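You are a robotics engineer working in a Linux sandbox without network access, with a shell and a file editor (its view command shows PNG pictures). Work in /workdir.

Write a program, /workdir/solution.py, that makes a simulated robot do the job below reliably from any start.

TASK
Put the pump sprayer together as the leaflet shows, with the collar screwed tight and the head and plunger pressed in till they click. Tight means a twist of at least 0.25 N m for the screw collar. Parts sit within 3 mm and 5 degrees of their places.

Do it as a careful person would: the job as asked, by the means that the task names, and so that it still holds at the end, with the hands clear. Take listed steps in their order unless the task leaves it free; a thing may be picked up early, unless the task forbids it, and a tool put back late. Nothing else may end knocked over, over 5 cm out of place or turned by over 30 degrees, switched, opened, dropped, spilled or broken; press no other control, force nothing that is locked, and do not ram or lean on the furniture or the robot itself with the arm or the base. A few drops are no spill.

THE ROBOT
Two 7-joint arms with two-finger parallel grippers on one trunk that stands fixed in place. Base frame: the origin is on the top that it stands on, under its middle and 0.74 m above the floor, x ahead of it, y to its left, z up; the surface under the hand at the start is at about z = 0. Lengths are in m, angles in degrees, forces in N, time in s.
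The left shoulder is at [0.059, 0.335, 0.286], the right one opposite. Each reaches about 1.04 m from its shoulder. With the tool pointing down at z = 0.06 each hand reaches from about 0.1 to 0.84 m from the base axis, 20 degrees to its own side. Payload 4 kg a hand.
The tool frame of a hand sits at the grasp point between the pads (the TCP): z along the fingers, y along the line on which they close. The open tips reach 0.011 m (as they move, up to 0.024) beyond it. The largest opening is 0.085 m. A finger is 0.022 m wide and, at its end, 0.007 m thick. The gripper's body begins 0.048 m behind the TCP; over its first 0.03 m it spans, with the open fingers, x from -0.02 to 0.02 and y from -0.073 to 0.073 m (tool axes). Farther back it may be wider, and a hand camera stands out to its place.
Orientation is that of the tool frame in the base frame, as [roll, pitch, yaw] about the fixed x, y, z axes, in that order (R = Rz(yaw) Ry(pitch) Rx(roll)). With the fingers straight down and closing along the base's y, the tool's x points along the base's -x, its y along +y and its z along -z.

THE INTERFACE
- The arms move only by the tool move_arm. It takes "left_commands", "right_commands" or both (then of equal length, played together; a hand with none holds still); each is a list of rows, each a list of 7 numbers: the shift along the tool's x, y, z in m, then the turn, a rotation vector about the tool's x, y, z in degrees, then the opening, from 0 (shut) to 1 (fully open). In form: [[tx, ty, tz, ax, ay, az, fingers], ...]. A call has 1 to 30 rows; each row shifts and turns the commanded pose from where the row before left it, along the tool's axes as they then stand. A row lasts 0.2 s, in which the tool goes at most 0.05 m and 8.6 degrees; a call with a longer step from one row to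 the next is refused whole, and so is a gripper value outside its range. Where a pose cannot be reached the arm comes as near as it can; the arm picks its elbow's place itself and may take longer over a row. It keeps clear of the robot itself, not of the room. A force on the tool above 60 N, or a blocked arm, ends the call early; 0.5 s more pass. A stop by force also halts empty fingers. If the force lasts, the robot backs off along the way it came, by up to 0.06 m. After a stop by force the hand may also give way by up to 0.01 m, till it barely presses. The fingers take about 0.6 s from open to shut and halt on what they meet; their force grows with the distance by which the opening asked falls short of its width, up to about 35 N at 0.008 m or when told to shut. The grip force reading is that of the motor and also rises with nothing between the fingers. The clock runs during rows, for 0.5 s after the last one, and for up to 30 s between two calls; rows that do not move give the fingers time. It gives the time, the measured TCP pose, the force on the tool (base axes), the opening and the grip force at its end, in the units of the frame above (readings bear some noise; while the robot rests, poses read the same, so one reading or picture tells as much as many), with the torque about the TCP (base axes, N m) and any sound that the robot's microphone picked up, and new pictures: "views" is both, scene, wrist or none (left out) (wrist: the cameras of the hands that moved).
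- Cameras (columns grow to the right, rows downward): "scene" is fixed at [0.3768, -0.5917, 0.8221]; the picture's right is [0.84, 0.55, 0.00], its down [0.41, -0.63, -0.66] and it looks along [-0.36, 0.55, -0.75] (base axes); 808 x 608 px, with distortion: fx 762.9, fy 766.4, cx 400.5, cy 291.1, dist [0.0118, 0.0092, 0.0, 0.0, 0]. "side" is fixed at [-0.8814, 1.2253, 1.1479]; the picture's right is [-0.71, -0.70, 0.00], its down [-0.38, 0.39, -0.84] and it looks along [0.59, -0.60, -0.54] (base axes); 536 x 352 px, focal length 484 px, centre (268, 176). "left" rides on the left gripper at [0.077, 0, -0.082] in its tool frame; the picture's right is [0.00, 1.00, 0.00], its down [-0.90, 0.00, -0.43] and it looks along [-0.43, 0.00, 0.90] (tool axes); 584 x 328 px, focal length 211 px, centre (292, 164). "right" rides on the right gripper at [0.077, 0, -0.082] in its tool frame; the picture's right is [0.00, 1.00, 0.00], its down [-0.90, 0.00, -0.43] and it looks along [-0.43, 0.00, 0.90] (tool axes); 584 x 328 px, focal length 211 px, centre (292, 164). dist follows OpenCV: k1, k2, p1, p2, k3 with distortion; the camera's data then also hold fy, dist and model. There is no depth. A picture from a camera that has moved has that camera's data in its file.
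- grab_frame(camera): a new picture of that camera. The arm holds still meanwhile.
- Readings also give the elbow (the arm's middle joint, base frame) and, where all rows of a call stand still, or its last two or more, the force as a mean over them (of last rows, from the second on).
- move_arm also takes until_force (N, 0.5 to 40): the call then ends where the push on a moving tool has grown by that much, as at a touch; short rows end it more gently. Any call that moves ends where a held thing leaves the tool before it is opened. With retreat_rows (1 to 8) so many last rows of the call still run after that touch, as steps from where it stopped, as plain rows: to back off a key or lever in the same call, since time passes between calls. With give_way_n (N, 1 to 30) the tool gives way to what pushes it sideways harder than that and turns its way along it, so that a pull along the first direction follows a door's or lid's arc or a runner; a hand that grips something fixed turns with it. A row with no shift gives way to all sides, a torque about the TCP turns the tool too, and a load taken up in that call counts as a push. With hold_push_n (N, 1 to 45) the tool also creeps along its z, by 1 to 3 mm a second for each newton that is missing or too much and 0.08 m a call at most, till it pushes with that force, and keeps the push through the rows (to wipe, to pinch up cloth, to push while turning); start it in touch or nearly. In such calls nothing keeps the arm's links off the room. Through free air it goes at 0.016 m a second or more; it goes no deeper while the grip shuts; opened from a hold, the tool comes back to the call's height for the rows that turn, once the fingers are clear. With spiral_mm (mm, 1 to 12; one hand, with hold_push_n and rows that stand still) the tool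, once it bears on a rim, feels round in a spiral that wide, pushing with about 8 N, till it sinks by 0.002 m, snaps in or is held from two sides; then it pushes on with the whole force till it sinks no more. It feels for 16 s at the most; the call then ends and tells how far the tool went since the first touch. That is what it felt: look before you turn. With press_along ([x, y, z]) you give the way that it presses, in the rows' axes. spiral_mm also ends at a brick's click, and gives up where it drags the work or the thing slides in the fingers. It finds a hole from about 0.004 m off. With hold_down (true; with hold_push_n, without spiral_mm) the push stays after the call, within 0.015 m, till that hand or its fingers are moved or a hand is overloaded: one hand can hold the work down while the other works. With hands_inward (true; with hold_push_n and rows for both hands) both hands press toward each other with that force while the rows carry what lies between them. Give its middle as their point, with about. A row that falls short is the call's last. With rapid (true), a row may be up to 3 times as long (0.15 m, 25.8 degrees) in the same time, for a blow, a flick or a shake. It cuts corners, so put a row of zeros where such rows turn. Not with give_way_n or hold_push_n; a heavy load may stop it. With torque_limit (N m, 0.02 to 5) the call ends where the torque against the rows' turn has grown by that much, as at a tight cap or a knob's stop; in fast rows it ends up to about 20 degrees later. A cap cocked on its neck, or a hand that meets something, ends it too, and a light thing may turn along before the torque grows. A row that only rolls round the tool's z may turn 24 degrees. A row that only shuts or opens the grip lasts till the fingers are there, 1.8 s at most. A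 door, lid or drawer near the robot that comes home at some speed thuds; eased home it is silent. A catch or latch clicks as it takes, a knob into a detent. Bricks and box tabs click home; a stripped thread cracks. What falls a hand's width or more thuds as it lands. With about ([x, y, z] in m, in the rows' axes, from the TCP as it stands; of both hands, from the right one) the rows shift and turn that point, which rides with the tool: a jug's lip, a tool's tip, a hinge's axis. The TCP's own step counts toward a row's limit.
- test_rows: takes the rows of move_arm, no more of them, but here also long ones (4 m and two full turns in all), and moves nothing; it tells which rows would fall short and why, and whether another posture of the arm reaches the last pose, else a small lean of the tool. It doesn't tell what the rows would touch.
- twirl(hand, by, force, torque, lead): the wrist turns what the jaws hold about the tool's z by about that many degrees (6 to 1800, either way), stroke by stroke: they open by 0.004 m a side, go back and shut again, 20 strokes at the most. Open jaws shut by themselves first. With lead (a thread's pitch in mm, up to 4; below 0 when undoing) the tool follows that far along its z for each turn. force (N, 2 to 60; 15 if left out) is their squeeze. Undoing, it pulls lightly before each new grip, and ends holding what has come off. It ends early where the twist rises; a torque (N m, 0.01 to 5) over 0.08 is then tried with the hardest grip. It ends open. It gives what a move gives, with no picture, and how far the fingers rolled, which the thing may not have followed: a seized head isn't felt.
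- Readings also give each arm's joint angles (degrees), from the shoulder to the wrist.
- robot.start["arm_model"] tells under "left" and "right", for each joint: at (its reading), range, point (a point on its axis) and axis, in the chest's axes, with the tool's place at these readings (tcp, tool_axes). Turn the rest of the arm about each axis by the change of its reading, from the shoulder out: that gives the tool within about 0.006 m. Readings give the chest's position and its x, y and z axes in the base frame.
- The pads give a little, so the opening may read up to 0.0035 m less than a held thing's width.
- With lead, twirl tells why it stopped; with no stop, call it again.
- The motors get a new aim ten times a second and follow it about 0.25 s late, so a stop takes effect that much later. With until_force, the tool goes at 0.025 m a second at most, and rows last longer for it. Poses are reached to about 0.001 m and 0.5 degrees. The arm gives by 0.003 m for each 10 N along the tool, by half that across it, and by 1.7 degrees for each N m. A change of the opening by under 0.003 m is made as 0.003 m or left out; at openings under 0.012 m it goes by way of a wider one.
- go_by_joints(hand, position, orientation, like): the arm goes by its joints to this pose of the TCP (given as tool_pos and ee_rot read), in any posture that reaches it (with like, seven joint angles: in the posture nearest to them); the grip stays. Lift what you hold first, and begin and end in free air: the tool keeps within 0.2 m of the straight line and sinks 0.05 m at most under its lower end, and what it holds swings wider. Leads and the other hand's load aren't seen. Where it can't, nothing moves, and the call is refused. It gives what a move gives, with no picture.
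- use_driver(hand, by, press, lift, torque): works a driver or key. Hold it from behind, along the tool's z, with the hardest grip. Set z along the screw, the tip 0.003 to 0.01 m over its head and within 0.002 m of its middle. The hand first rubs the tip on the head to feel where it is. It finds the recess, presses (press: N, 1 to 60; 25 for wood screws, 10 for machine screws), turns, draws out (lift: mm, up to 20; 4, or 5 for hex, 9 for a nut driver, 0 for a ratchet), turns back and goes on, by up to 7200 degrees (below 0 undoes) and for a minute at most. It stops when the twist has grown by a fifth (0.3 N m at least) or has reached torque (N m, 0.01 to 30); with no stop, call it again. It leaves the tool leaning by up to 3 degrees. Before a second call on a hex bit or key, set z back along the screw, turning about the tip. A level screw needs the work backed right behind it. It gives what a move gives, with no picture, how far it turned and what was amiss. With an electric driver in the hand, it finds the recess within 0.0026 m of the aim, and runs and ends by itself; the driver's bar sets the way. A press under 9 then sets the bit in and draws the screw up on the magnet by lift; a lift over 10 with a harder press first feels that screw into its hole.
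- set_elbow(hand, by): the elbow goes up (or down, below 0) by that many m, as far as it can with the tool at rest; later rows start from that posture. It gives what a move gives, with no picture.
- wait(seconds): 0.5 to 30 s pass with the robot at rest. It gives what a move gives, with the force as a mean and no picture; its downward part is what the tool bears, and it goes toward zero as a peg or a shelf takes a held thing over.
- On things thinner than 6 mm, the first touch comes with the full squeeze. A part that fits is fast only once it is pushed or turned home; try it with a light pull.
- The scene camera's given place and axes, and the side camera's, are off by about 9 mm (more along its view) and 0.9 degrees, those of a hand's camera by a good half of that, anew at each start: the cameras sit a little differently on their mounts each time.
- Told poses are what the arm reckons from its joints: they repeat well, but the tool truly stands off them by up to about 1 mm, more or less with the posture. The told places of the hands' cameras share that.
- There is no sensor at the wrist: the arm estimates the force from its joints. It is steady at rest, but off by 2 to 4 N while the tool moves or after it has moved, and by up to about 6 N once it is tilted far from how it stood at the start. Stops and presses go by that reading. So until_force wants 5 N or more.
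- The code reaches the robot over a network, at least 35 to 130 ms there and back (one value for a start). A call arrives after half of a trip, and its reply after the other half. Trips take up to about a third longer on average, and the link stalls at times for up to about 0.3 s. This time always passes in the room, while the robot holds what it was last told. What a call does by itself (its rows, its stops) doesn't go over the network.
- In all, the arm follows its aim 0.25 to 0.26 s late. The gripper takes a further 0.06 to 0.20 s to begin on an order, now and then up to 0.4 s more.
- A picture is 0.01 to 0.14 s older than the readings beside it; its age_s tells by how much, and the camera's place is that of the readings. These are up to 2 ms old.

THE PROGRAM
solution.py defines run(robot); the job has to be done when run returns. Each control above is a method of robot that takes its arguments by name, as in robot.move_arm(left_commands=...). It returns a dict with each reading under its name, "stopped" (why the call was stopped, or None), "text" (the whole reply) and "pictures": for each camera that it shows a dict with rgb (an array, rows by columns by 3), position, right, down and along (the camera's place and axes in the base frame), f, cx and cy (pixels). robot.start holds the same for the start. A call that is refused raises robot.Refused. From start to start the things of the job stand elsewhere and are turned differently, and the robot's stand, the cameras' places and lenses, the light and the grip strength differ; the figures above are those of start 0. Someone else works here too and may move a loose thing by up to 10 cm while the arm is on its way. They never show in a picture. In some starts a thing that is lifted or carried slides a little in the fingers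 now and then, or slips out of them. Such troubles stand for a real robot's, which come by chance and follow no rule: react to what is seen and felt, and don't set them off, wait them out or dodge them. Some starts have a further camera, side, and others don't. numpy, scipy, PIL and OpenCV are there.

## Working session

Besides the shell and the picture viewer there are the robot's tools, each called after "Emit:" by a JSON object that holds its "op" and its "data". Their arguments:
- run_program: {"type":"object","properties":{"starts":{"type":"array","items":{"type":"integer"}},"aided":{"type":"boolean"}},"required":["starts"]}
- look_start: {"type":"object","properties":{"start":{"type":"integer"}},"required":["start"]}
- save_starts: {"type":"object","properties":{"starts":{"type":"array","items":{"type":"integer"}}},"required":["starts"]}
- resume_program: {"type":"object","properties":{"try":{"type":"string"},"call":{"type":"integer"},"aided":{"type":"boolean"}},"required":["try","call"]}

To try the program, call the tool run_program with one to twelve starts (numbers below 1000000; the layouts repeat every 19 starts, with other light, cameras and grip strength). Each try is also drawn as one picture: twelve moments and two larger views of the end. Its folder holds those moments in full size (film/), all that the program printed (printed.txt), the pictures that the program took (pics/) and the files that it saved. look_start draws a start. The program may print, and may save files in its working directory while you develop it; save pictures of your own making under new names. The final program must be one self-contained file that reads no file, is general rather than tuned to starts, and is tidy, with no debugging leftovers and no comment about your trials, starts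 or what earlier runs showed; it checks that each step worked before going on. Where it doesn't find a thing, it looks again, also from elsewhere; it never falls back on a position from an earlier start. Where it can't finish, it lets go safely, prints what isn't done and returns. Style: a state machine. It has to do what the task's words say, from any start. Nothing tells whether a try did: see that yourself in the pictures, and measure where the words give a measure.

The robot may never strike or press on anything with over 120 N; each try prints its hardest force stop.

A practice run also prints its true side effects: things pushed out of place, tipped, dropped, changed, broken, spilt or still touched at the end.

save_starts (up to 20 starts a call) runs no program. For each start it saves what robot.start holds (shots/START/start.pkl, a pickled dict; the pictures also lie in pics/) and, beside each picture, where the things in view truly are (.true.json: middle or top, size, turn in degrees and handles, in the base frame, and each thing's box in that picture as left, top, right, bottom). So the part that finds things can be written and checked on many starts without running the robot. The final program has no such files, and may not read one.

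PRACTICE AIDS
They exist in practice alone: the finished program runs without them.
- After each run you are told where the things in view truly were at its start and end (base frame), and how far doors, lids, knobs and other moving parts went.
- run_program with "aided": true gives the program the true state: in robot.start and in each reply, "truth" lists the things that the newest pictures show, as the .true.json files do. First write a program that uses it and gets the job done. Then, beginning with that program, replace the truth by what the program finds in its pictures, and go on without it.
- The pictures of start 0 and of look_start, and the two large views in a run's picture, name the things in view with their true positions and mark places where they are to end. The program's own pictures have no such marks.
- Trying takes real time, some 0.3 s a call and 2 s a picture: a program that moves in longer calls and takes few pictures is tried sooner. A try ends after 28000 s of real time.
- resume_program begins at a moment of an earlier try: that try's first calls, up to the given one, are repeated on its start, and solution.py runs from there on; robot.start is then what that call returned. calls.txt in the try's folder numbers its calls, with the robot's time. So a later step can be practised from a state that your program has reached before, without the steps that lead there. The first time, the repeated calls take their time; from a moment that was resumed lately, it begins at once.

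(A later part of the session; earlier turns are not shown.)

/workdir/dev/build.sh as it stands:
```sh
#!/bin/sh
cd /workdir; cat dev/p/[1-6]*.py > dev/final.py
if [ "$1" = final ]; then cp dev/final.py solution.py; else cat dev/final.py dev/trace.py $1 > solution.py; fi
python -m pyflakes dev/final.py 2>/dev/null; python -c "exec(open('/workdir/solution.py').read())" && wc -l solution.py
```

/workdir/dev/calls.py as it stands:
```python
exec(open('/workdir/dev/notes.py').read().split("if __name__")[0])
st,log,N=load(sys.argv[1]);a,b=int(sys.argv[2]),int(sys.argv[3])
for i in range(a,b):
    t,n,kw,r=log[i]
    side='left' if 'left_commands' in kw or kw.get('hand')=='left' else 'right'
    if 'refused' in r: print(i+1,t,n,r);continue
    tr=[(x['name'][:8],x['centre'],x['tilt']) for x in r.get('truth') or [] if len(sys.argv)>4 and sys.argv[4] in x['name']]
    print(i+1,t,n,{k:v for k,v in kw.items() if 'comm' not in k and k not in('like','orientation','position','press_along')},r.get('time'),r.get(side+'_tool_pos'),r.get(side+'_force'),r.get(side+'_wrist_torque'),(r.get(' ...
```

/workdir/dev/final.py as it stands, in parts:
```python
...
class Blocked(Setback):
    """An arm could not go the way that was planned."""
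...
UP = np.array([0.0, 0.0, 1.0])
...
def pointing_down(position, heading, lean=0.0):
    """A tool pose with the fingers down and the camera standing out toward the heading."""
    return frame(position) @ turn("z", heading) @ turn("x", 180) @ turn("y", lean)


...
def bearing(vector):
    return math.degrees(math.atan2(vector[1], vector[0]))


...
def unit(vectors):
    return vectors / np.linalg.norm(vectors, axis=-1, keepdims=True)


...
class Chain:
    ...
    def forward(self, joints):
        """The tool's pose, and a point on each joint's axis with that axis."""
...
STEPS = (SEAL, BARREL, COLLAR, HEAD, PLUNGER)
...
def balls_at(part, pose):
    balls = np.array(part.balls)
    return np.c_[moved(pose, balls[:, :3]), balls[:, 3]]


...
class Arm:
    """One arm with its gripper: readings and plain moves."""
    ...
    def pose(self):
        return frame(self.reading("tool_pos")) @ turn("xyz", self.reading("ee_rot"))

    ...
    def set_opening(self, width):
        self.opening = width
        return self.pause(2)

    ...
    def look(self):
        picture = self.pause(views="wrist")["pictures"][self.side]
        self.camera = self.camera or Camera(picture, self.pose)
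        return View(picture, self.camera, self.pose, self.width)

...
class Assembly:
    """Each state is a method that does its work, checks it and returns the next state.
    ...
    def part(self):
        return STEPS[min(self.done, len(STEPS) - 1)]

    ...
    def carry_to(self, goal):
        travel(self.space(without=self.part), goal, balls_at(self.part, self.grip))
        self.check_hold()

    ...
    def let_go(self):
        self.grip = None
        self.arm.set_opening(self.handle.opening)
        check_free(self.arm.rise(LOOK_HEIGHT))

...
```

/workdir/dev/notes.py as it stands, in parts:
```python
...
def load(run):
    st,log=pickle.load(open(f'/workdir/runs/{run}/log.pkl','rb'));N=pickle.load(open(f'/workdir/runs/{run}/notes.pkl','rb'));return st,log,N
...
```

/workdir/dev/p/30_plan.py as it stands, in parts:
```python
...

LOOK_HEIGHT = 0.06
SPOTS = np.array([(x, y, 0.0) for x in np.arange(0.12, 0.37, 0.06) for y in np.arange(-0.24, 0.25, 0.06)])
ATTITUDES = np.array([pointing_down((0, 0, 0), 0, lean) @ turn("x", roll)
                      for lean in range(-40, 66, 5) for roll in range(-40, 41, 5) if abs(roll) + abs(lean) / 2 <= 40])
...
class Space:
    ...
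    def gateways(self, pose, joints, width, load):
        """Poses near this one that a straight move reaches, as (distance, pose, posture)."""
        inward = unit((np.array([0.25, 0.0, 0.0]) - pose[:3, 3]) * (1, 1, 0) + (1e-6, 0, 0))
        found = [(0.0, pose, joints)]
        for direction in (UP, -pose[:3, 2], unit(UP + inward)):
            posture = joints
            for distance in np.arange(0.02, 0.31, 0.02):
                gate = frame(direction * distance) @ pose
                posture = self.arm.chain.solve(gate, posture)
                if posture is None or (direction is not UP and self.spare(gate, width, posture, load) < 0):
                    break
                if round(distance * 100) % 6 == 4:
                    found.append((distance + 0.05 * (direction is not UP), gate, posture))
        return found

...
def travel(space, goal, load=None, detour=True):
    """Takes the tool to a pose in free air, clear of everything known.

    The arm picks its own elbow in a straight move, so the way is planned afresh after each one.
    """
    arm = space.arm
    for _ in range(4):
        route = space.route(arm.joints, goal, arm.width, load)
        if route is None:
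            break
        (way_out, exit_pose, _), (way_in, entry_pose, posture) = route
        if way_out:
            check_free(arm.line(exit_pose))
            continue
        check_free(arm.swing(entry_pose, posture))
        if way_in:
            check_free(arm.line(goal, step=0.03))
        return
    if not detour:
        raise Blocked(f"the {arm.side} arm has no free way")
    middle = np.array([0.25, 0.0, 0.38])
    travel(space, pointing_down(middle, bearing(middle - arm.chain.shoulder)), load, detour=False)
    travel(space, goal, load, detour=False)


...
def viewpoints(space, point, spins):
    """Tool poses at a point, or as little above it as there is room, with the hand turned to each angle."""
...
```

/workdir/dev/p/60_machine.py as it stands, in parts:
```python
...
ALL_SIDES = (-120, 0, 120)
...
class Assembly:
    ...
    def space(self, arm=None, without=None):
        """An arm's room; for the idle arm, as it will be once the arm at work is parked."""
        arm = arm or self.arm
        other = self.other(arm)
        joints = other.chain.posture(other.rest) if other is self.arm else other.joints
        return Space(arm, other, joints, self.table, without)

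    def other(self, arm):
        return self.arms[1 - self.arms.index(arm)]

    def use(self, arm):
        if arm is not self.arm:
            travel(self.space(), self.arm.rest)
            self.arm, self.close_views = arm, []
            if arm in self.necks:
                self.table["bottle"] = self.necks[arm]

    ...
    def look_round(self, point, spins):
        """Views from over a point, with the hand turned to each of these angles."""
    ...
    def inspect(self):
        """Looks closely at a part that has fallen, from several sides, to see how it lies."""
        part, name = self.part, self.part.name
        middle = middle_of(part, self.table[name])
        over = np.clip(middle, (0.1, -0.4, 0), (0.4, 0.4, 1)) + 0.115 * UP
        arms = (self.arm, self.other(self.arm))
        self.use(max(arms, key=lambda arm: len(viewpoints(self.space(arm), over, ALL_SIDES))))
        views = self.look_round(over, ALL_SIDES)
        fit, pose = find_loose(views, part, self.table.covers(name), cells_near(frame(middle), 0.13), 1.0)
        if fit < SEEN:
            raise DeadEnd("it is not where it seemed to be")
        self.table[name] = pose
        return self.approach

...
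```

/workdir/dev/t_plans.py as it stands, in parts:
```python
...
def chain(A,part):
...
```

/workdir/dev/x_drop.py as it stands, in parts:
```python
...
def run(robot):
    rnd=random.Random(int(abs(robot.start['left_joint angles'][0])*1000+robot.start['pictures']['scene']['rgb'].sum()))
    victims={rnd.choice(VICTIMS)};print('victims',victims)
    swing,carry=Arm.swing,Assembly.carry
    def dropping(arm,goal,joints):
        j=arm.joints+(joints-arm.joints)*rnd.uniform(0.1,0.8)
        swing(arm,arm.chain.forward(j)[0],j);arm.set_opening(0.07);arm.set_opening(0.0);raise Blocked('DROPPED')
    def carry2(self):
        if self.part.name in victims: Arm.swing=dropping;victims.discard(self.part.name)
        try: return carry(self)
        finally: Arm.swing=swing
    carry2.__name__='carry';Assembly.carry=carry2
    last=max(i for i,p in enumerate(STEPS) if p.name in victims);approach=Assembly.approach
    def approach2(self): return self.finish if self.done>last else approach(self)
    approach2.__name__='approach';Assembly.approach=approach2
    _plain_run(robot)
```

Emit:
{"op": "run_program", "data": {"starts": [300,301,302,303,304,305,306,307,308,309,310,311], "aided": true}}

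```text
start 300: the program ran to its end; ended at 611 s after 184 calls; force stops 0; side effects: none; picture: runs/030_start300/film.png
truly, at the start (base frame, m): neck seal middle [0.152, 0.093, 0.006], turned -56.0 degrees; pump barrel middle [0.23, 0.22, 0.092], turned -90.0 degrees; screw collar middle [0.05, -0.132, 0.011], turned -96.0 degrees; sprayer head middle [0.25, -0.298, 0.025], turned -90.0 degrees; pump plunger middle [0.23, 0.16, 0.099], turned -90.0 degrees; sprayer leaflet middle [0.418, -0.059, 0.133], turned -81.0 degrees; hose clip box middle [0.59, -0.54, 0.026], turned -99.0 degrees; sprayer bottle middle [0.21, -0.05, 0.069], turned -90.0 degrees
truly, at the end (base frame, m): neck seal middle [0.21, -0.05, 0.127], turned -67.0 degrees; pump barrel middle [0.21, -0.051, 0.095], turned -90.0 degrees; screw collar middle [0.21, -0.05, 0.13], turned -75.0 degrees; sprayer head middle [0.21, -0.049, 0.157], turned -90.0 degrees; pump plunger middle [0.21, -0.051, 0.142], turned -119.0 degrees
The sprayer is assembled.

start 301: the program ran to its end; ended at 594 s after 188 calls; force stops 0; side effects: none; picture: runs/030_start301/film.png
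truly, at the start (base frame, m): neck seal middle [0.038, 0.217, 0.006], turned -113.0 degrees; pump barrel middle [0.23, 0.27, 0.092], turned -90.0 degrees; screw collar middle [0.034, -0.193, 0.011], turned -76.0 degrees; sprayer head middle [0.25, -0.248, 0.025], turned -90.0 degrees; pump plunger middle [0.23, 0.21, 0.099], turned -90.0 degrees; sprayer leaflet middle [0.451, -0.062, 0.133], turned -73.0 degrees; sprayer bottle middle [0.21, 0.0, 0.069], turned -90.0 degrees
truly, at the end (base frame, m): neck seal middle [0.211, 0.0, 0.127], turned -134.0 degrees; pump barrel middle [0.211, 0.0, 0.095], turned -99.0 degrees; screw collar middle [0.21, 0.0, 0.13], turned -62.0 degrees; sprayer head middle [0.212, 0.002, 0.157], turned -90.0 degrees; pump plunger middle [0.211, 0.0, 0.142], turned -120.0 degrees; glass polish tub middle [0.58, 0.52, 0.045], turned -72.0 degrees
take (seal): it is not where it was last seen
The sprayer is assembled.

start 302: the program ran to its end; ended at 565 s after 175 calls; force stops 0; side effects: none; picture: runs/030_start302/film.png
truly, at the start (base frame, m): neck seal middle [0.141, 0.185, 0.006], turned -93.0 degrees; pump barrel middle [0.23, 0.27, 0.092], turned -90.0 degrees; screw collar middle [0.166, -0.161, 0.011], turned -62.0 degrees; sprayer head middle [0.25, -0.248, 0.025], turned -90.0 degrees; pump plunger middle [0.23, 0.21, 0.099], turned -90.0 degrees; sprayer leaflet middle [0.479, -0.026, 0.133], turned -71.0 degrees; sprayer bottle middle [0.21, 0.0, 0.069], turned -90.0 degrees
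truly, at the end (base frame, m): neck seal middle [0.21, 0.0, 0.127], turned -97.0 degrees; pump barrel middle [0.209, 0.0, 0.095], turned -98.0 degrees; screw collar middle [0.21, 0.0, 0.13], turned -65.0 degrees; sprayer head middle [0.21, 0.002, 0.156], turned -90.0 degrees; pump plunger middle [0.209, 0.0, 0.142], turned -120.0 degrees; glass polish tub middle [0.58, 0.52, 0.045], turned -72.0 degrees
The sprayer is assembled.

start 303: the program ran to its end; ended at 925 s after 277 calls; force stops 0; side effects: none; picture: runs/030_start303/film.png
truly, at the start (base frame, m): neck seal middle [0.039, 0.197, 0.006], turned -101.0 degrees; pump barrel middle [0.23, 0.27, 0.092], turned -90.0 degrees; screw collar middle [0.089, -0.16, 0.011], turned -78.0 degrees; sprayer head middle [0.25, -0.248, 0.025], turned -90.0 degrees; pump plunger middle [0.23, 0.21, 0.099], turned -90.0 degrees; sprayer leaflet middle [0.453, 0.074, 0.133], turned -109.0 degrees; sprayer bottle middle [0.21, 0.0, 0.069], turned -90.0 degrees
truly, at the end (base frame, m): neck seal middle [0.21, 0.0, 0.127], turned -133.0 degrees; pump barrel middle [0.211, 0.0, 0.095], turned 101.0 degrees; screw collar middle [0.21, 0.0, 0.13], turned -69.0 degrees; sprayer head middle [0.21, 0.002, 0.157], turned -90.0 degrees; pump plunger middle [0.211, 0.0, 0.142], turned -128.0 degrees; glass polish tub middle [0.58, 0.52, 0.045], turned -72.0 degrees
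carry (barrel): a move was cut short: stopped (right hand): the held thing left the tool; the commanded pose is now the measured one
take (barrel): the fingers have met something
lift (barrel): it has slipped out of the fingers
take (collar): it is not where it was last seen
lift (plunger): it has slipped out of the fingers
The sprayer is assembled.

start 304: the program ran to its end; ended at 695 s after 207 calls; force stops 0; side effects: none; picture: runs/030_start304/film.png
truly, at the start (base frame, m): neck seal middle [0.061, 0.23, 0.006], turned -125.0 degrees; pump barrel middle [0.18, 0.32, 0.092], turned -90.0 degrees; screw collar middle [0.074, -0.215, 0.011], turned -102.0 degrees; sprayer head middle [0.2, -0.198, 0.025], turned -90.0 degrees; pump plunger middle [0.18, 0.26, 0.099], turned -90.0 degrees; sprayer leaflet middle [0.372, -0.073, 0.133], turned -87.0 degrees; sprayer bottle middle [0.16, 0.05, 0.069], turned -90.0 degrees; glass polish tub middle [0.53, 0.57, 0.045], turned -72.0 degrees
truly, at the end (base frame, m): neck seal middle [0.159, 0.049, 0.127], turned -120.0 degrees; pump barrel middle [0.159, 0.049, 0.095], turned -70.0 degrees; screw collar middle [0.16, 0.05, 0.13], turned -105.0 degrees; sprayer head middle [0.158, 0.051, 0.156], turned -90.0 degrees; pump plunger middle [0.159, 0.049, 0.142], turned -99.0 degrees; glass polish tub middle [0.53, 0.57, 0.045], turned -72.0 degrees
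The sprayer is assembled.

start 305: the program ran to its end; ended at 693 s after 190 calls; force stops 0; side effects: none; picture: runs/030_start305/film.png
truly, at the start (base frame, m): neck seal middle [0.095, 0.188, 0.006], turned -88.0 degrees; pump barrel middle [0.23, 0.27, 0.092], turned -90.0 degrees; screw collar middle [0.131, -0.245, 0.011], turned -59.0 degrees; sprayer head middle [0.25, -0.248, 0.025], turned -90.0 degrees; pump plunger middle [0.23, 0.21, 0.099], turned -90.0 degrees; sprayer leaflet middle [0.476, -0.063, 0.133], turned -97.0 degrees; sprayer bottle middle [0.21, 0.0, 0.069], turned -90.0 degrees; glass polish tub middle [0.58, 0.52, 0.045], turned -72.0 degrees
truly, at the end (base frame, m): neck seal middle [0.21, -0.001, 0.127], turned -120.0 degrees; pump barrel middle [0.21, -0.002, 0.095], turned -92.0 degrees; screw collar middle [0.21, 0.0, 0.13], turned -42.0 degrees; sprayer head middle [0.13, -0.254, 0.019], turned 90.0 degrees; pump plunger middle [0.23, 0.21, 0.099], turned -90.0 degrees; glass polish tub middle [0.58, 0.52, 0.045], turned -72.0 degrees
carry (head): a move was cut short: stopped (left hand): the held thing left the tool; the commanded pose is now the measured one
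lay_down (head): a move was cut short: stopped in row 24 (left hand): the held thing left the tool; the commanded pose is now the measured one
inspect (head): there is no room to look at it
inspect (head): there is no room to look at it
inspect (head): there is no room to look at it
Not done: head, plunger.

start 306: the program ran to its end; ended at 591 s after 172 calls; force stops 0; side effects: none; picture: runs/030_start306/film.png
truly, at the start (base frame, m): neck seal middle [0.111, 0.189, 0.006], turned -61.0 degrees; pump barrel middle [0.23, 0.27, 0.092], turned -90.0 degrees; screw collar middle [0.132, -0.137, 0.011], turned -85.0 degrees; sprayer head middle [0.25, -0.248, 0.025], turned -90.0 degrees; pump plunger middle [0.23, 0.21, 0.099], turned -90.0 degrees; sprayer leaflet middle [0.483, -0.043, 0.133], turned -74.0 degrees; sprayer bottle middle [0.21, 0.0, 0.069], turned -90.0 degrees; glass polish tub middle [0.58, 0.52, 0.045], turned -72.0 degrees
truly, at the end (base frame, m): neck seal middle [0.21, 0.0, 0.127], turned -91.0 degrees; pump barrel middle [0.211, -0.001, 0.095], turned -99.0 degrees; screw collar middle [0.21, 0.0, 0.13], turned -92.0 degrees; sprayer head middle [0.211, 0.001, 0.157], turned -91.0 degrees; pump plunger middle [0.211, -0.001, 0.142], turned -120.0 degrees; glass polish tub middle [0.58, 0.52, 0.045], turned -72.0 degrees
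The sprayer is assembled.

start 307: the program ran to its end; ended at 600 s after 182 calls; force stops 0; side effects: none; picture: runs/030_start307/film.png
truly, at the start (base frame, m): neck seal middle [0.215, 0.111, 0.006], turned -83.0 degrees; pump barrel middle [0.23, 0.27, 0.092], turned -90.0 degrees; screw collar middle [0.162, -0.128, 0.011], turned -128.0 degrees; sprayer head middle [0.25, -0.248, 0.025], turned -90.0 degrees; pump plunger middle [0.23, 0.21, 0.099], turned -90.0 degrees; sprayer leaflet middle [0.472, -0.028, 0.133], turned -99.0 degrees; sprayer bottle middle [0.21, 0.0, 0.069], turned -90.0 degrees
truly, at the end (base frame, m): neck seal middle [0.211, 0.0, 0.127], turned -120.0 degrees; pump barrel middle [0.211, 0.0, 0.095], turned -99.0 degrees; screw collar middle [0.21, 0.0, 0.13], turned -130.0 degrees; sprayer head middle [0.211, 0.002, 0.157], turned -90.0 degrees; pump plunger middle [0.211, 0.0, 0.142], turned -120.0 degrees; glass polish tub middle [0.58, 0.52, 0.045], turned -72.0 degrees
The sprayer is assembled.

start 308: the program ran to its end; ended at 582 s after 171 calls; force stops 0; side effects: none; picture: runs/030_start308/film.png
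truly, at the start (base frame, m): neck seal middle [0.162, 0.144, 0.006], turned -112.0 degrees; pump barrel middle [0.23, 0.27, 0.092], turned -90.0 degrees; screw collar middle [0.011, -0.11, 0.011], turned -68.0 degrees; sprayer head middle [0.25, -0.248, 0.025], turned -90.0 degrees; pump plunger middle [0.23, 0.21, 0.099], turned -90.0 degrees; sprayer leaflet middle [0.501, -0.122, 0.133], turned -81.0 degrees; sprayer bottle middle [0.21, 0.0, 0.069], turned -90.0 degrees
truly, at the end (base frame, m): neck seal middle [0.209, 0.0, 0.127], turned -125.0 degrees; pump barrel middle [0.209, -0.001, 0.095], turned -102.0 degrees; screw collar middle [0.21, 0.0, 0.13], turned -45.0 degrees; sprayer head middle [0.209, 0.001, 0.156], turned -90.0 degrees; pump plunger middle [0.209, -0.001, 0.142], turned -127.0 degrees; glass polish tub middle [0.58, 0.52, 0.045], turned -72.0 degrees
The sprayer is assembled.

start 309: the program ran to its end; ended at 565 s after 169 calls; force stops 0; side effects: none; picture: runs/030_start309/film.png
truly, at the start (base frame, m): neck seal middle [0.032, 0.084, 0.006], turned -73.0 degrees; pump barrel middle [0.23, 0.27, 0.092], turned -90.0 degrees; screw collar middle [0.072, -0.177, 0.011], turned -78.0 degrees; sprayer head middle [0.25, -0.248, 0.025], turned -90.0 degrees; pump plunger middle [0.23, 0.21, 0.099], turned -90.0 degrees; sprayer leaflet middle [0.443, 0.076, 0.133], turned -91.0 degrees; sprayer bottle middle [0.21, 0.0, 0.069], turned -90.0 degrees; glass polish tub middle [0.58, 0.52, 0.045], turned -72.0 degrees
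truly, at the end (base frame, m): neck seal middle [0.21, 0.0, 0.127], turned -99.0 degrees; pump barrel middle [0.21, 0.0, 0.095], turned -100.0 degrees; screw collar middle [0.21, 0.0, 0.13], turned -63.0 degrees; sprayer head middle [0.211, 0.002, 0.156], turned -90.0 degrees; pump plunger middle [0.21, 0.0, 0.142], turned -120.0 degrees; glass polish tub middle [0.58, 0.52, 0.045], turned -72.0 degrees
The sprayer is assembled.

start 310: the program ran to its end; ended at 559 s after 170 calls; force stops 0; side effects: none; picture: runs/030_start310/film.png
truly, at the start (base frame, m): neck seal middle [0.095, 0.065, 0.006], turned -108.0 degrees; pump barrel middle [0.23, 0.27, 0.092], turned -90.0 degrees; screw collar middle [0.103, -0.151, 0.011], turned -61.0 degrees; sprayer head middle [0.25, -0.248, 0.025], turned -90.0 degrees; pump plunger middle [0.23, 0.21, 0.099], turned -90.0 degrees; sprayer leaflet middle [0.447, 0.098, 0.133], turned -98.0 degrees; sprayer bottle middle [0.21, 0.0, 0.069], turned -90.0 degrees
truly, at the end (base frame, m): neck seal middle [0.21, -0.001, 0.127], turned -133.0 degrees; pump barrel middle [0.21, -0.001, 0.095], turned -100.0 degrees; screw collar middle [0.21, 0.0, 0.13], turned -64.0 degrees; sprayer head middle [0.21, 0.001, 0.157], turned -90.0 degrees; pump plunger middle [0.21, -0.001, 0.142], turned -120.0 degrees; glass polish tub middle [0.58, 0.52, 0.045], turned -72.0 degrees
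The sprayer is assembled.

start 311: the program ran to its end; ended at 573 s after 172 calls; force stops 0; side effects: none; picture: runs/030_start311/film.png
truly, at the start (base frame, m): neck seal middle [0.212, 0.108, 0.006], turned -67.0 degrees; pump barrel middle [0.23, 0.27, 0.092], turned -90.0 degrees; screw collar middle [0.013, -0.108, 0.011], turned -66.0 degrees; sprayer head middle [0.25, -0.248, 0.025], turned -90.0 degrees; pump plunger middle [0.23, 0.21, 0.099], turned -90.0 degrees; sprayer leaflet middle [0.481, 0.056, 0.133], turned -101.0 degrees; sprayer bottle middle [0.21, 0.0, 0.069], turned -90.0 degrees
truly, at the end (base frame, m): neck seal middle [0.211, 0.0, 0.127], turned -97.0 degrees; pump barrel middle [0.211, 0.0, 0.095], turned -98.0 degrees; screw collar middle [0.21, 0.0, 0.13], turned -43.0 degrees; sprayer head middle [0.212, 0.002, 0.156], turned -90.0 degrees; pump plunger middle [0.211, 0.0, 0.142], turned -121.0 degrees; glass polish tub middle [0.58, 0.52, 0.045], turned -72.0 degrees
The sprayer is assembled.
```

```bash
cd /workdir; python dev/notes.py 030_start305 125; python dev/calls.py 030_start305 130 170 head | cut -c1-200; python dev/notes.py 030_start304 40 | grep -v "take\|lift"
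```

```text
125 453s cpu1 l head approach est [ 0.248 -0.249  0.024] t0 err [-1.6 -0.8 -0.5] t0 0.94 
129 459s cpu0 l head take est [ 0.248 -0.249  0.025] t0 
130 462s cpu0 l head lift est [ 0.249 -0.249  0.074] t0 err [-1.4  0.   0. ] t0 
131 463s cpu0 l head carry est [ 0.249 -0.194  0.143] t1 err [ 23.7   4.8 119.6] t106 a move was cut short: stopped (left hand): the held thing le
133 466s cpu0 l head recover est [ 0.248 -0.249  0.024] t0 err [ 23.4 -49.8   1.5] t106 
139 486s cpu5 l head search est [ 0.22  -0.198  0.019] t90 err [-4.9  0.9 -4. ] t106 0.04 0.56 
146 511s cpu35 l head inspect est [ 0.222 -0.199  0.027] t174 err [-2.8  0.2  3.7] t106 0.48 
155 568s cpu2 l head approach est [ 0.222 -0.199  0.027] t174 err [-3.3 -0.3  3.7] t106 0.95 
159 574s cpu0 l head take est [ 0.221 -0.2    0.027] t174 
160 576s cpu0 l head lift est [ 0.22  -0.201  0.077] t174 err [-3.7 -1.6  4.5] t106 
162 587s cpu6 l head lay_down est [ 0.134 -0.149  0.118] t102 err [  2.5 105.5  96.3] t101 a move was cut short: stopped in row 24 (left hand): the hel
164 590s cpu0 l head recover est [ 0.222 -0.201  0.027] t174 err [92.  52.9  7.7] t90 
170 612s cpu6 l head search est [ 0.131 -0.254  0.019] t90 err [ 0.6 -0.3 -0. ] t90 0.04 0.57 
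171 625s cpu0 r head inspect est [ 0.131 -0.254  0.019] t90 err [ 0.6 -0.3 -0. ] t90 there is no room to look at it
173 628s cpu0 r head recover est [ 0.131 -0.254  0.019] t90 err [ 0.6 -0.3 -0. ] t90 
179 646s cpu10 r head search est [ 0.126 -0.261  0.015] t180 err [-3.7 -7.4 -3.5] t90 0.04 0.56 
179 646s cpu0 r head inspect est [ 0.126 -0.261  0.015] t180 err [-3.7 -7.4 -3.5] t90 there is no room to look at it
181 658s cpu0 r head recover est [ 0.126 -0.261  0.015] t180 err [-3.7 -7.4 -3.5] t90 
187 679s cpu6 r head search est [ 0.131 -0.257  0.019] t90 err [ 0.8 -2.9 -0. ] t90 0.04 0.56 
187 679s cpu0 r head inspect est [ 0.131 -0.257  0.019] t90 err [ 0.8 -2.9 -0. ] t90 there is no room to look at it
189 687s cpu0 r head give_up est [ 0.131 -0.257  0.019] t90 err [ 0.8 -2.9 -0. ] t90 
190 692s cpu0 r head finish est [ 0.131 -0.257  0.019] t90 err [ 0.8 -2.9 -0. ] t90 
131 head:carry go_by_joints {'hand': 'left'} 463.4 [0.2487, -0.1956, 0.158] [0.4, -2.2, 1.4] [0.31, -0.02, 0.04] stopped (left hand): the held thing left the tool;  [('sprayer ', [0.225, -0.199, 0.023
132 head:recover move_arm {} 465.2 [0.2482, -0.195, 0.1546] [0.6, -1.8, -1.8] [0.24, -0.04, 0.13]   [('sprayer ', [0.225, -0.199, 0.023], 106)]
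133 head:recover move_arm {} 466.3 [0.2482, -0.1948, 0.2152] [0.1, -2.2, 0.6] [0.38, 0.06, 0.02]   [('sprayer ', [0.225, -0.199, 0.023], 106)]
134 head:search move_arm {} 467.5 [0.2484, -0.1951, 0.2148] [0.7, -2.8, -0.2] [0.46, 0.13, 0.03]   [('sprayer ', [0.225, -0.199, 0.023], 106)]
135 head:search go_by_joints {'hand': 'left'} 472.5 [0.22, 0.0002, 0.3596] [0.0, -2.1, 0.3] [0.4, -0.11, 0.03]   [('sprayer ', [0.225, -0.199, 0.023], 106)]
136 head:search move_arm {'views': 'wrist'} 473.3 [0.22, -0.0, 0.3597] [0.0, -2.1, 0.4] [0.39, -0.11, 0.04]   [('sprayer ', [0.225, -0.199, 0.023], 106)]
137 head:search move_arm {} 474.3 [0.22, -0.0, 0.3597] [0.0, -2.0, 0.4] [0.38, -0.12, 0.03]   [('sprayer ', [0.225, -0.199, 0.023], 106)]
138 head:search go_by_joints {'hand': 'left'} 485.5 [0.1999, 0.0002, 0.3596] [1.2, -1.6, -0.5] [0.33, 0.04, 0.01]   [('sprayer ', [0.225, -0.199, 0.023], 106)]
139 head:search move_arm {'views': 'wrist'} 486.3 [0.1999, 0.0002, 0.3596] [1.3, -1.6, -0.7] [0.33, 0.05, 0.02]   [('sprayer ', [0.225, -0.199, 0.023], 106)]
140 head:inspect move_arm {} 492.5 [0.1999, 0.0002, 0.3595] [1.2, -1.6, -0.6] [0.34, 0.04, 0.02]   [('sprayer ', [0.225, -0.199, 0.023], 106)]
141 head:inspect go_by_joints {'hand': 'left'} 494.9 [0.2202, -0.2011, 0.134] [-0.3, -1.8, 0.1] [0.44, -0.08, 0.07]   [('sprayer ', [0.225, -0.199, 0.023], 106)]
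142 head:inspect move_arm {'views': 'wrist'} 495.7 [0.2202, -0.2007, 0.1341] [0.5, -1.6, 0.2] [0.38, 0.01, 0.08]   [('sprayer ', [0.225, -0.199, 0.023], 106)]
143 head:inspect go_by_joints {'hand': 'left'} 502.5 [0.2198, -0.2001, 0.1338] [0.9, -2.3, -0.4] [0.36, 0.15, 0.04]   [('sprayer ', [0.225, -0.199, 0.023], 106)]
144 head:inspect move_arm {'views': 'wrist'} 503.3 [0.2199, -0.2002, 0.1338] [0.9, -2.3, -0.4] [0.37, 0.15, 0.04]   [('sprayer ', [0.225, -0.199, 0.023], 106)]
145 head:inspect go_by_joints {'hand': 'left'} 510.1 [0.2201, -0.2003, 0.1337] [0.5, -0.9, 0.5] [0.03, -0.03, 0.1]   [('sprayer ', [0.225, -0.199, 0.023], 106)]
146 head:inspect move_arm {'views': 'wrist'} 510.9 [0.2201, -0.2002, 0.1335] [0.5, -0.9, 0.4] [0.02, -0.02, 0.09]   [('sprayer ', [0.225, -0.199, 0.023], 106)]
147 head:approach move_arm {} 541.9 [0.2201, -0.2002, 0.1336] [0.5, -1.0, 0.4] [0.05, 0.01, 0.11]   [('sprayer ', [0.225, -0.199, 0.023], 106)]
148 head:approach go_by_joints {'hand': 'left'} 544.4 [0.2091, 0.0, 0.2176] [-0.7, -1.6, -0.7] [0.4, -0.2, 0.05]   [('sprayer ', [0.225, -0.199, 0.023], 106)]
149 head:approach move_arm {'views': 'wrist'} 545.1 [0.209, -0.0002, 0.2173] [-0.8, -1.5, -0.3] [0.39, -0.22, 0.04]   [('sprayer ', [0.225, -0.199, 0.023], 106)]
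150 head:approach go_by_joints {'hand': 'left'} 555.1 [0.2091, 0.0003, 0.2167] [0.2, -1.1, 0.0] [0.28, 0.04, 0.09]   [('sprayer ', [0.225, -0.199, 0.023], 106)]
151 head:approach move_arm {'views': 'wrist'} 555.8 [0.2091, 0.0003, 0.2167] [0.2, -1.0, 0.0] [0.28, 0.04, 0.09]   [('sprayer ', [0.225, -0.199, 0.023], 106)]
152 head:approach move_arm {} 557.4 [0.209, 0.0003, 0.217] [-0.1, -1.6, 0.3] [0.39, -0.04, 0.02]   [('sprayer ', [0.225, -0.199, 0.023], 106)]
153 head:approach move_arm {} 558.4 [0.209, 0.0002, 0.2573] [1.0, -2.1, -0.3] [0.29, 0.09, -0.01]   [('sprayer ', [0.225, -0.199, 0.023], 106)]
154 head:approach go_by_joints {'hand': 'left'} 567.4 [0.2704, -0.1503, 0.1048] [1.0, -2.7, -0.3] [0.32, 0.05, -0.16]   [('sprayer ', [0.225, -0.199, 0.023], 106)]
155 head:approach move_arm {'views': 'wrist'} 568.1 [0.2705, -0.1503, 0.1051] [0.9, -2.7, -0.3] [0.33, 0.03, -0.16]   [('sprayer ', [0.225, -0.199, 0.023], 106)]
156 head:take move_arm {} 569.4 [0.2698, -0.1503, 0.0761] [0.4, -3.0, 0.3] [0.41, -0.08, -0.1]   [('sprayer ', [0.225, -0.199, 0.023], 106)]
157 head:take move_arm {'until_force': 10} 571.3 [0.2708, -0.1504, 0.0449] [1.7, -2.7, 0.3] [0.19, 0.1, 0.04]   [('sprayer ', [0.225, -0.199, 0.023], 106)]
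158 head:take move_arm {'views': 'wrist'} 572.1 [0.2707, -0.1506, 0.0453] [1.6, -2.8, 0.3] [0.2, 0.1, 0.04]   [('sprayer ', [0.225, -0.199, 0.023], 106)]
159 head:take move_arm {} 573.6 [0.2708, -0.1506, 0.0454] [1.7, -2.7, 0.4] [0.2, 0.11, 0.04]   [('sprayer ', [0.225, -0.199, 0.023], 106)]
160 head:lift move_arm {'until_force': 12} 576.4 [0.2697, -0.1507, 0.0953] [1.5, -2.4, -0.7] [0.25, 0.02, -0.13]   [('sprayer ', [0.224, -0.199, 0.072], 106)]
161 head:lay_down go_by_joints {'refused': 'it found no way there; nothing moved'}
162 head:lay_down move_arm {} 587.2 [0.1574, -0.1925, 0.1722] [1.6, -3.5, -1.4] [0.27, 0.22, -0.21] stopped in row 24 (left hand): the held thing left  [('sprayer ', [0.132, -0.255, 0.022], 101)]
163 head:recover move_arm {} 588.5 [0.1576, -0.1927, 0.1722] [1.0, -3.1, -1.2] [0.23, 0.18, -0.11]   [('sprayer ', [0.13, -0.254, 0.019], 90)]
164 head:recover move_arm {} 589.7 [0.1576, -0.1927, 0.2323] [0.4, -3.5, -0.1] [0.04, 0.0, -0.3]   [('sprayer ', [0.13, -0.254, 0.019], 90)]
165 head:search move_arm {} 591.3 [0.1573, -0.1927, 0.2318] [0.0, -4.0, -0.1] [0.09, -0.01, -0.34]   [('sprayer ', [0.13, -0.254, 0.019], 90)]
166 head:search go_by_joints {'hand': 'left'} 597.9 [0.2203, 0.0004, 0.3603] [1.1, -1.3, 0.9] [0.16, 0.2, 0.15]   [('sprayer ', [0.13, -0.254, 0.019], 90)]
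167 head:search move_arm {'views': 'wrist'} 598.7 [0.22, 0.0001, 0.3602] [1.1, -1.3, 0.8] [0.17, 0.2, 0.15]   [('sprayer ', [0.13, -0.254, 0.019], 90)]
168 head:search move_arm {} 599.7 [0.22, 0.0001, 0.3602] [1.0, -1.3, 0.8] [0.17, 0.2, 0.14]   [('sprayer ', [0.13, -0.254, 0.019], 90)]
169 head:search go_by_joints {'hand': 'left'} 610.9 [0.1995, 0.0, 0.3601] [1.6, -1.9, -0.5] [0.34, 0.21, 0.04]   [('sprayer ', [0.13, -0.254, 0.019], 90)]
170 head:search move_arm {'views': 'wrist'} 611.7 [0.1995, 0.0, 0.3601] [1.6, -1.9, -0.5] [0.34, 0.23, 0.04]   [('sprayer ', [0.13, -0.254, 0.019], 90)]
46 161s cpu0 r seal carry est [0.16  0.051 0.16 ] t0 err [-1.  -0.3 -0.4] t1 
48 163s cpu0 r seal aim est [0.16  0.051 0.139] t0 err [-1.  -0.3  0.1] t1 
51 167s cpu0 r seal fit est [0.16  0.05  0.135] t0 
56 192s cpu1 r seal check est [0.16  0.05  0.126] t0 err [ 0.6  0.5 -0.9] t0 0.9 
59 208s cpu2 r barrel approach est [0.18  0.32  0.092] t0 err [0.1 0.  0. ] t0 
68 226s cpu1 r barrel carry est [0.16  0.051 0.236] t0 err [ 0.3  0.1 -0.2] t0 0.61 
70 229s cpu0 r barrel aim est [0.16  0.051 0.215] t1 err [ 0.8 -0.6 -0.1] t1 
75 256s cpu0 r barrel fit est [0.157 0.048 0.095] t1 
80 280s cpu1 r barrel check est [0.158 0.049 0.094] t0 err [ 0.2 -0.3 -0.8] t0 0.67 
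91 315s cpu2 l collar approach est [ 0.075 -0.214  0.011] t0 err [0.9 0.5 0. ] t0 0.75 
100 328s cpu1 l collar carry est [0.158 0.048 0.208] t0 err [ 0.   0.  -0.7] t0 0.83 
102 331s cpu0 l collar aim est [0.158 0.048 0.188] t0 err [-0.1 -0.2 -0.8] t1 
107 338s cpu0 l collar fit est [0.16  0.049 0.138] t0 
112 353s cpu1 l collar check est [0.16  0.05  0.138] t0 err [ 0.3 -0.2 -1. ] t0 0.81 
120 457s cpu0 l collar tighten est [0.16  0.05  0.138] t0 
126 475s cpu1 l collar check est [0.161 0.05  0.129] t0 err [ 0.6  0.1 -0.9] t0 0.83 
129 484s cpu1 l head approach est [ 0.2   -0.199  0.024] t0 err [ 0.1 -0.6 -0.5] t0 0.89 
137 498s cpu1 l head carry est [0.16  0.052 0.213] t1 err [ 0.2 -0.2 -1.2] t0 0.83 
140 501s cpu1 l head aim est [0.16  0.05  0.193] t0 err [-0.  -0.6 -1.1] t0 0.87 
148 518s cpu0 l head fit est [0.159 0.048 0.155] t1 
153 536s cpu2 l head check est [0.16  0.051 0.165] t2 err [ 0.5  0.1 -1.1] t2 0.81 
160 550s cpu0 l head press est [0.16  0.051 0.165] t2 
165 565s cpu2 l head check est [0.16  0.051 0.159] t0 err [ 0.7  0.1 -0.4] t2 0.8 
170 579s cpu0 l head press est [0.16  0.051 0.159] t0 
175 597s cpu2 l head check est [0.159 0.05  0.155] t0 err [ 0.  -0.5 -0.9] t0 0.77 
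186 638s cpu2 r plunger approach est [0.18  0.26  0.099] t0 err [0.4 0.5 0. ] t0 0.72 
193 652s cpu1 r plunger carry est [0.159 0.049 0.257] t0 err [ 1.2  0.3 -0.7] t0 0.76 
196 655s cpu0 r plunger aim est [0.159 0.048 0.237] t0 err [ 0.   0.3 -0.1] t0 0.82 
200 666s cpu0 r plunger fit est [0.16  0.05  0.142] t0 
205 687s cpu1 r plunger check est [0.159 0.049 0.142] t0 err [-0.1  0.2  0. ] t0 1.03 
207 695s cpu0 r plunger finish est [0.159 0.049 0.142] t0 err [-0.1  0.2  0. ] t0 
```

View /workdir/runs/030_start305/film.png

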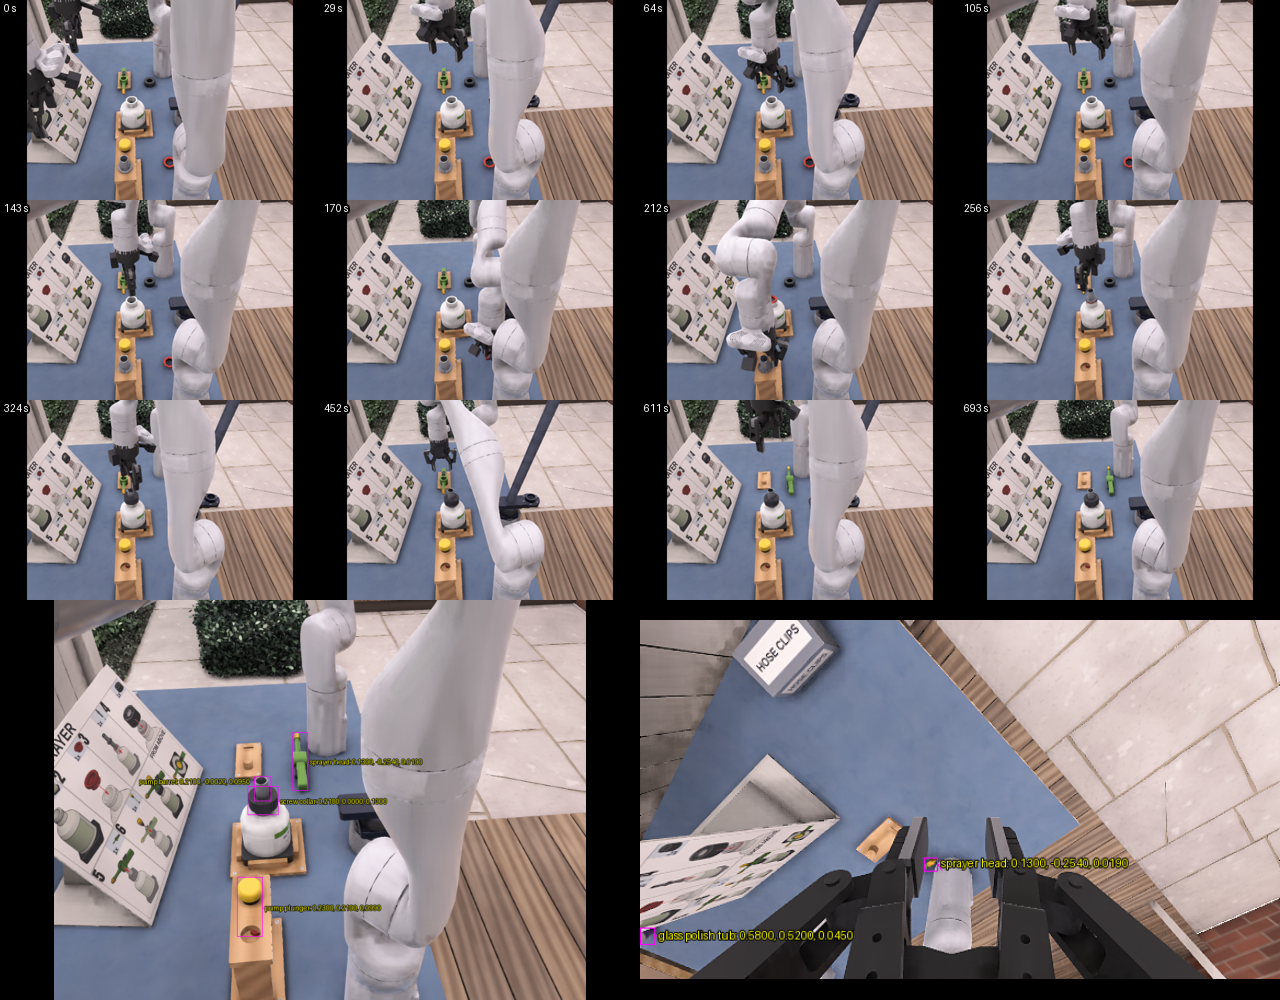

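```bash
cd /workdir; python - <<'E'
p='/workdir/dev/p/60_machine.py';s=open(p).read()
a='''        over = np.clip(middle, (0.1, -0.4, 0), (0.4, 0.4, 1)) + 0.115 * UP
        arms = (self.arm, self.other(self.arm))
        self.use(max(arms, key=lambda arm: len(viewpoints(self.space(arm), over, ALL_SIDES))))
        views = self.look_round(over, ALL_SIDES)
'''
b='''        inward = unit((OPEN_AIR - middle) * (1, 1, 0))
        options = itertools.product((middle + 0.115 * UP + aside * inward for aside in (0, 0.05, 0.1, 0.2)),
                                    (self.arm, self.other(self.arm)))
        over, arm = max(options, key=lambda pair: len(viewpoints(self.space(pair[1]), pair[0], ALL_SIDES)))
        self.use(arm)
        views = self.look_round(over, ALL_SIDES)
'''
assert a in s;s=s.replace(a,b);open(p,'w').write(s)
p='/workdir/dev/p/30_plan.py';s=open(p).read()
def rep(a,b):
    global s
    assert s.count(a)==1,(s.count(a),a)
    s=s.replace(a,b)
rep('''LOOK_HEIGHT = 0.06
''','''LOOK_HEIGHT = 0.06
OPEN_AIR = np.array([0.25, 0.0, 0.38])      # high over the middle of the table
''')
rep("unit((np.array([0.25, 0.0, 0.0]) - pose[:3, 3])","unit((OPEN_AIR - pose[:3, 3])")
rep('''    middle = np.array([0.25, 0.0, 0.38])
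    travel(space, pointing_down(middle, bearing(middle - arm.chain.shoulder)), load, detour=False)''','''    travel(space, pointing_down(OPEN_AIR, bearing(OPEN_AIR - arm.chain.shoulder)), load, detour=False)''')
open(p,'w').write(s)
E
dev/build.sh; cat > /tmp/h.py <<'E'
exec(open('/workdir/dev/notes.py').read().split("if __name__")[0])
import glob,os
tot=0;takes=0
for run in sorted(glob.glob('/workdir/runs/0[123]*_*')):
    run=os.path.basename(run)
    try: st,log,N=load(run)
    except Exception as e: continue
    if int(run[:3])<14 or int(run[:3]) in range(26,30):continue
    tot+=1;t0=None;takes+=sum(n['state']=='take' and not n['err'] for n in N)
    for i,(t,n,kw,r) in enumerate(log):
        if 'refused' in r or 'time' not in r:continue
        side='left' if 'left_commands' in kw or kw.get('hand')=='left' else 'right'
        if t.endswith(':take'):t0=r['time'];p0=np.array(r[side+'_tool_pos'])
        if 'left the tool' in (r.get('stopped') or ''):
            print(run,t,'%.1fs'%(r['time']-t0),(np.array(r[side+'_tool_pos'])-p0).round(3))
print(tot,takes)
E
python /tmp/h.py
```

```text
1738 solution.py
018_start106 plunger:carry 2.2s [-0.006  0.004  0.041]
018_start111 plunger:carry 1.2s [ 0.001 -0.001  0.04 ]
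019_start114 head:press 57.7s [-0.039  0.249  0.163]
019_start30 barrel:lift 1.9s [0.    0.    0.039]
021_start132 plunger:lift 3.3s [-0.    0.    0.07]
021_start135 barrel:carry 9.7s [ 0.004 -0.164  0.207]
021_start140 barrel:lift 4.0s [-0.    -0.     0.088]
022_start203 head:lift 2.6s [-0.    0.    0.05]
024_start200 head:press 55.6s [-0.04   0.249  0.172]
024_start200 head:press 91.3s [-0.039  0.25   0.164]
024_start203 barrel:lift 2.2s [ 0.    -0.001  0.046]
025_start202 plunger:lift 4.8s [0.    0.    0.106]
025_start208 barrel:lift 2.0s [-0.     0.     0.038]
025_start208 head:lift 2.7s [0.    0.001 0.049]
025_start208 head:lift 2.2s [ 0.    -0.     0.044]
025_start208 head:press 57.5s [-0.04   0.245  0.167]
025_start208 head:press 90.1s [-0.041  0.247  0.162]
025_start208 head:press 63.0s [ 0.005 -0.009  0.049]
025_start209 plunger:lift 5.2s [-0.001 -0.001  0.11 ]
025_start209 plunger:lift 4.6s [-0.001 -0.     0.097]
030_start303 barrel:carry 9.2s [ 0.009 -0.056  0.2  ]
030_start303 barrel:lift 1.8s [ 0.    -0.     0.036]
030_start303 plunger:lift 3.7s [-0.001  0.001  0.082]
030_start305 head:carry 4.4s [0.    0.055 0.118]
030_start305 head:lay_down 13.6s [-0.113 -0.042  0.127]
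96 454
```

```bash
cd /workdir; cat > dev/x_drop2.py <<'E'

# ---- dev: drop each listed part once in mid-carry, recover it, then dump it at the table's side
import random
_plain_run=run
def run(robot):
    rnd=random.Random(int(abs(robot.start['left_joint angles'][0])*1000+robot.start['pictures']['scene']['rgb'].sum()))
    todo=[STEPS.index(p) for p in STEPS if p.name in VICTIMS];dropped=set()
    swing,carry,approach,on_axis=Arm.swing,Assembly.carry,Assembly.approach,Assembly.on_axis
    def dropping(arm,goal,joints):
        j=arm.joints+(joints-arm.joints)*rnd.uniform(0.05,0.75)
        swing(arm,arm.chain.forward(j)[0],j);arm.set_opening(0.07);arm.set_opening(0.0);raise Blocked('DROPPED')
    def nxt(self):
        todo.pop(0);self.remedies,self.blocked,self.taken=0,[],None
        if not todo: return self.finish
        self.done=todo[0];return self.approach
    def carry2(self):
        if self.part.name in dropped:
            print('RECOVERED',self.part.name);y=np.sign(self.arm.chain.shoulder[1])*-0.42
            try:
                low=(0.3-0.05*self.done+0.15,y,0.01-(balls_at(self.part,pointing_down((0,0,0),0)@self.grip)[:,2]-0.02).min())
                self.carry_to(pointing_down(low,bearing(low-self.arm.chain.shoulder)))
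            except Setback as e: print('dump',e)
            self.table.pop(self.part.name);self.let_go();return nxt(self)
        Arm.swing=dropping;dropped.add(self.part.name)
        try: return carry(self)
        finally: Arm.swing=swing
    carry2.__name__='carry';Assembly.carry=carry2
    def approach2(self):
        self.done=todo[0];return approach(self)
    approach2.__name__='approach';Assembly.approach=approach2
    def give_up2(self):
        print('LOST',self.part.name);self.let_go();return nxt(self)
    give_up2.__name__='give_up';Assembly.give_up=give_up2
    Assembly.measure_host=lambda self:True
    Assembly.on_axis=lambda self,name,h:on_axis(self,'bottle',h)
    _plain_run(robot)
E
cp dev/x_drop2.py /tmp/x.py; echo "VICTIMS=['barrel','head','plunger'];PATIENCE=40" >> /tmp/x.py; dev/build.sh /tmp/x.py
```

```text
1775 solution.py
```

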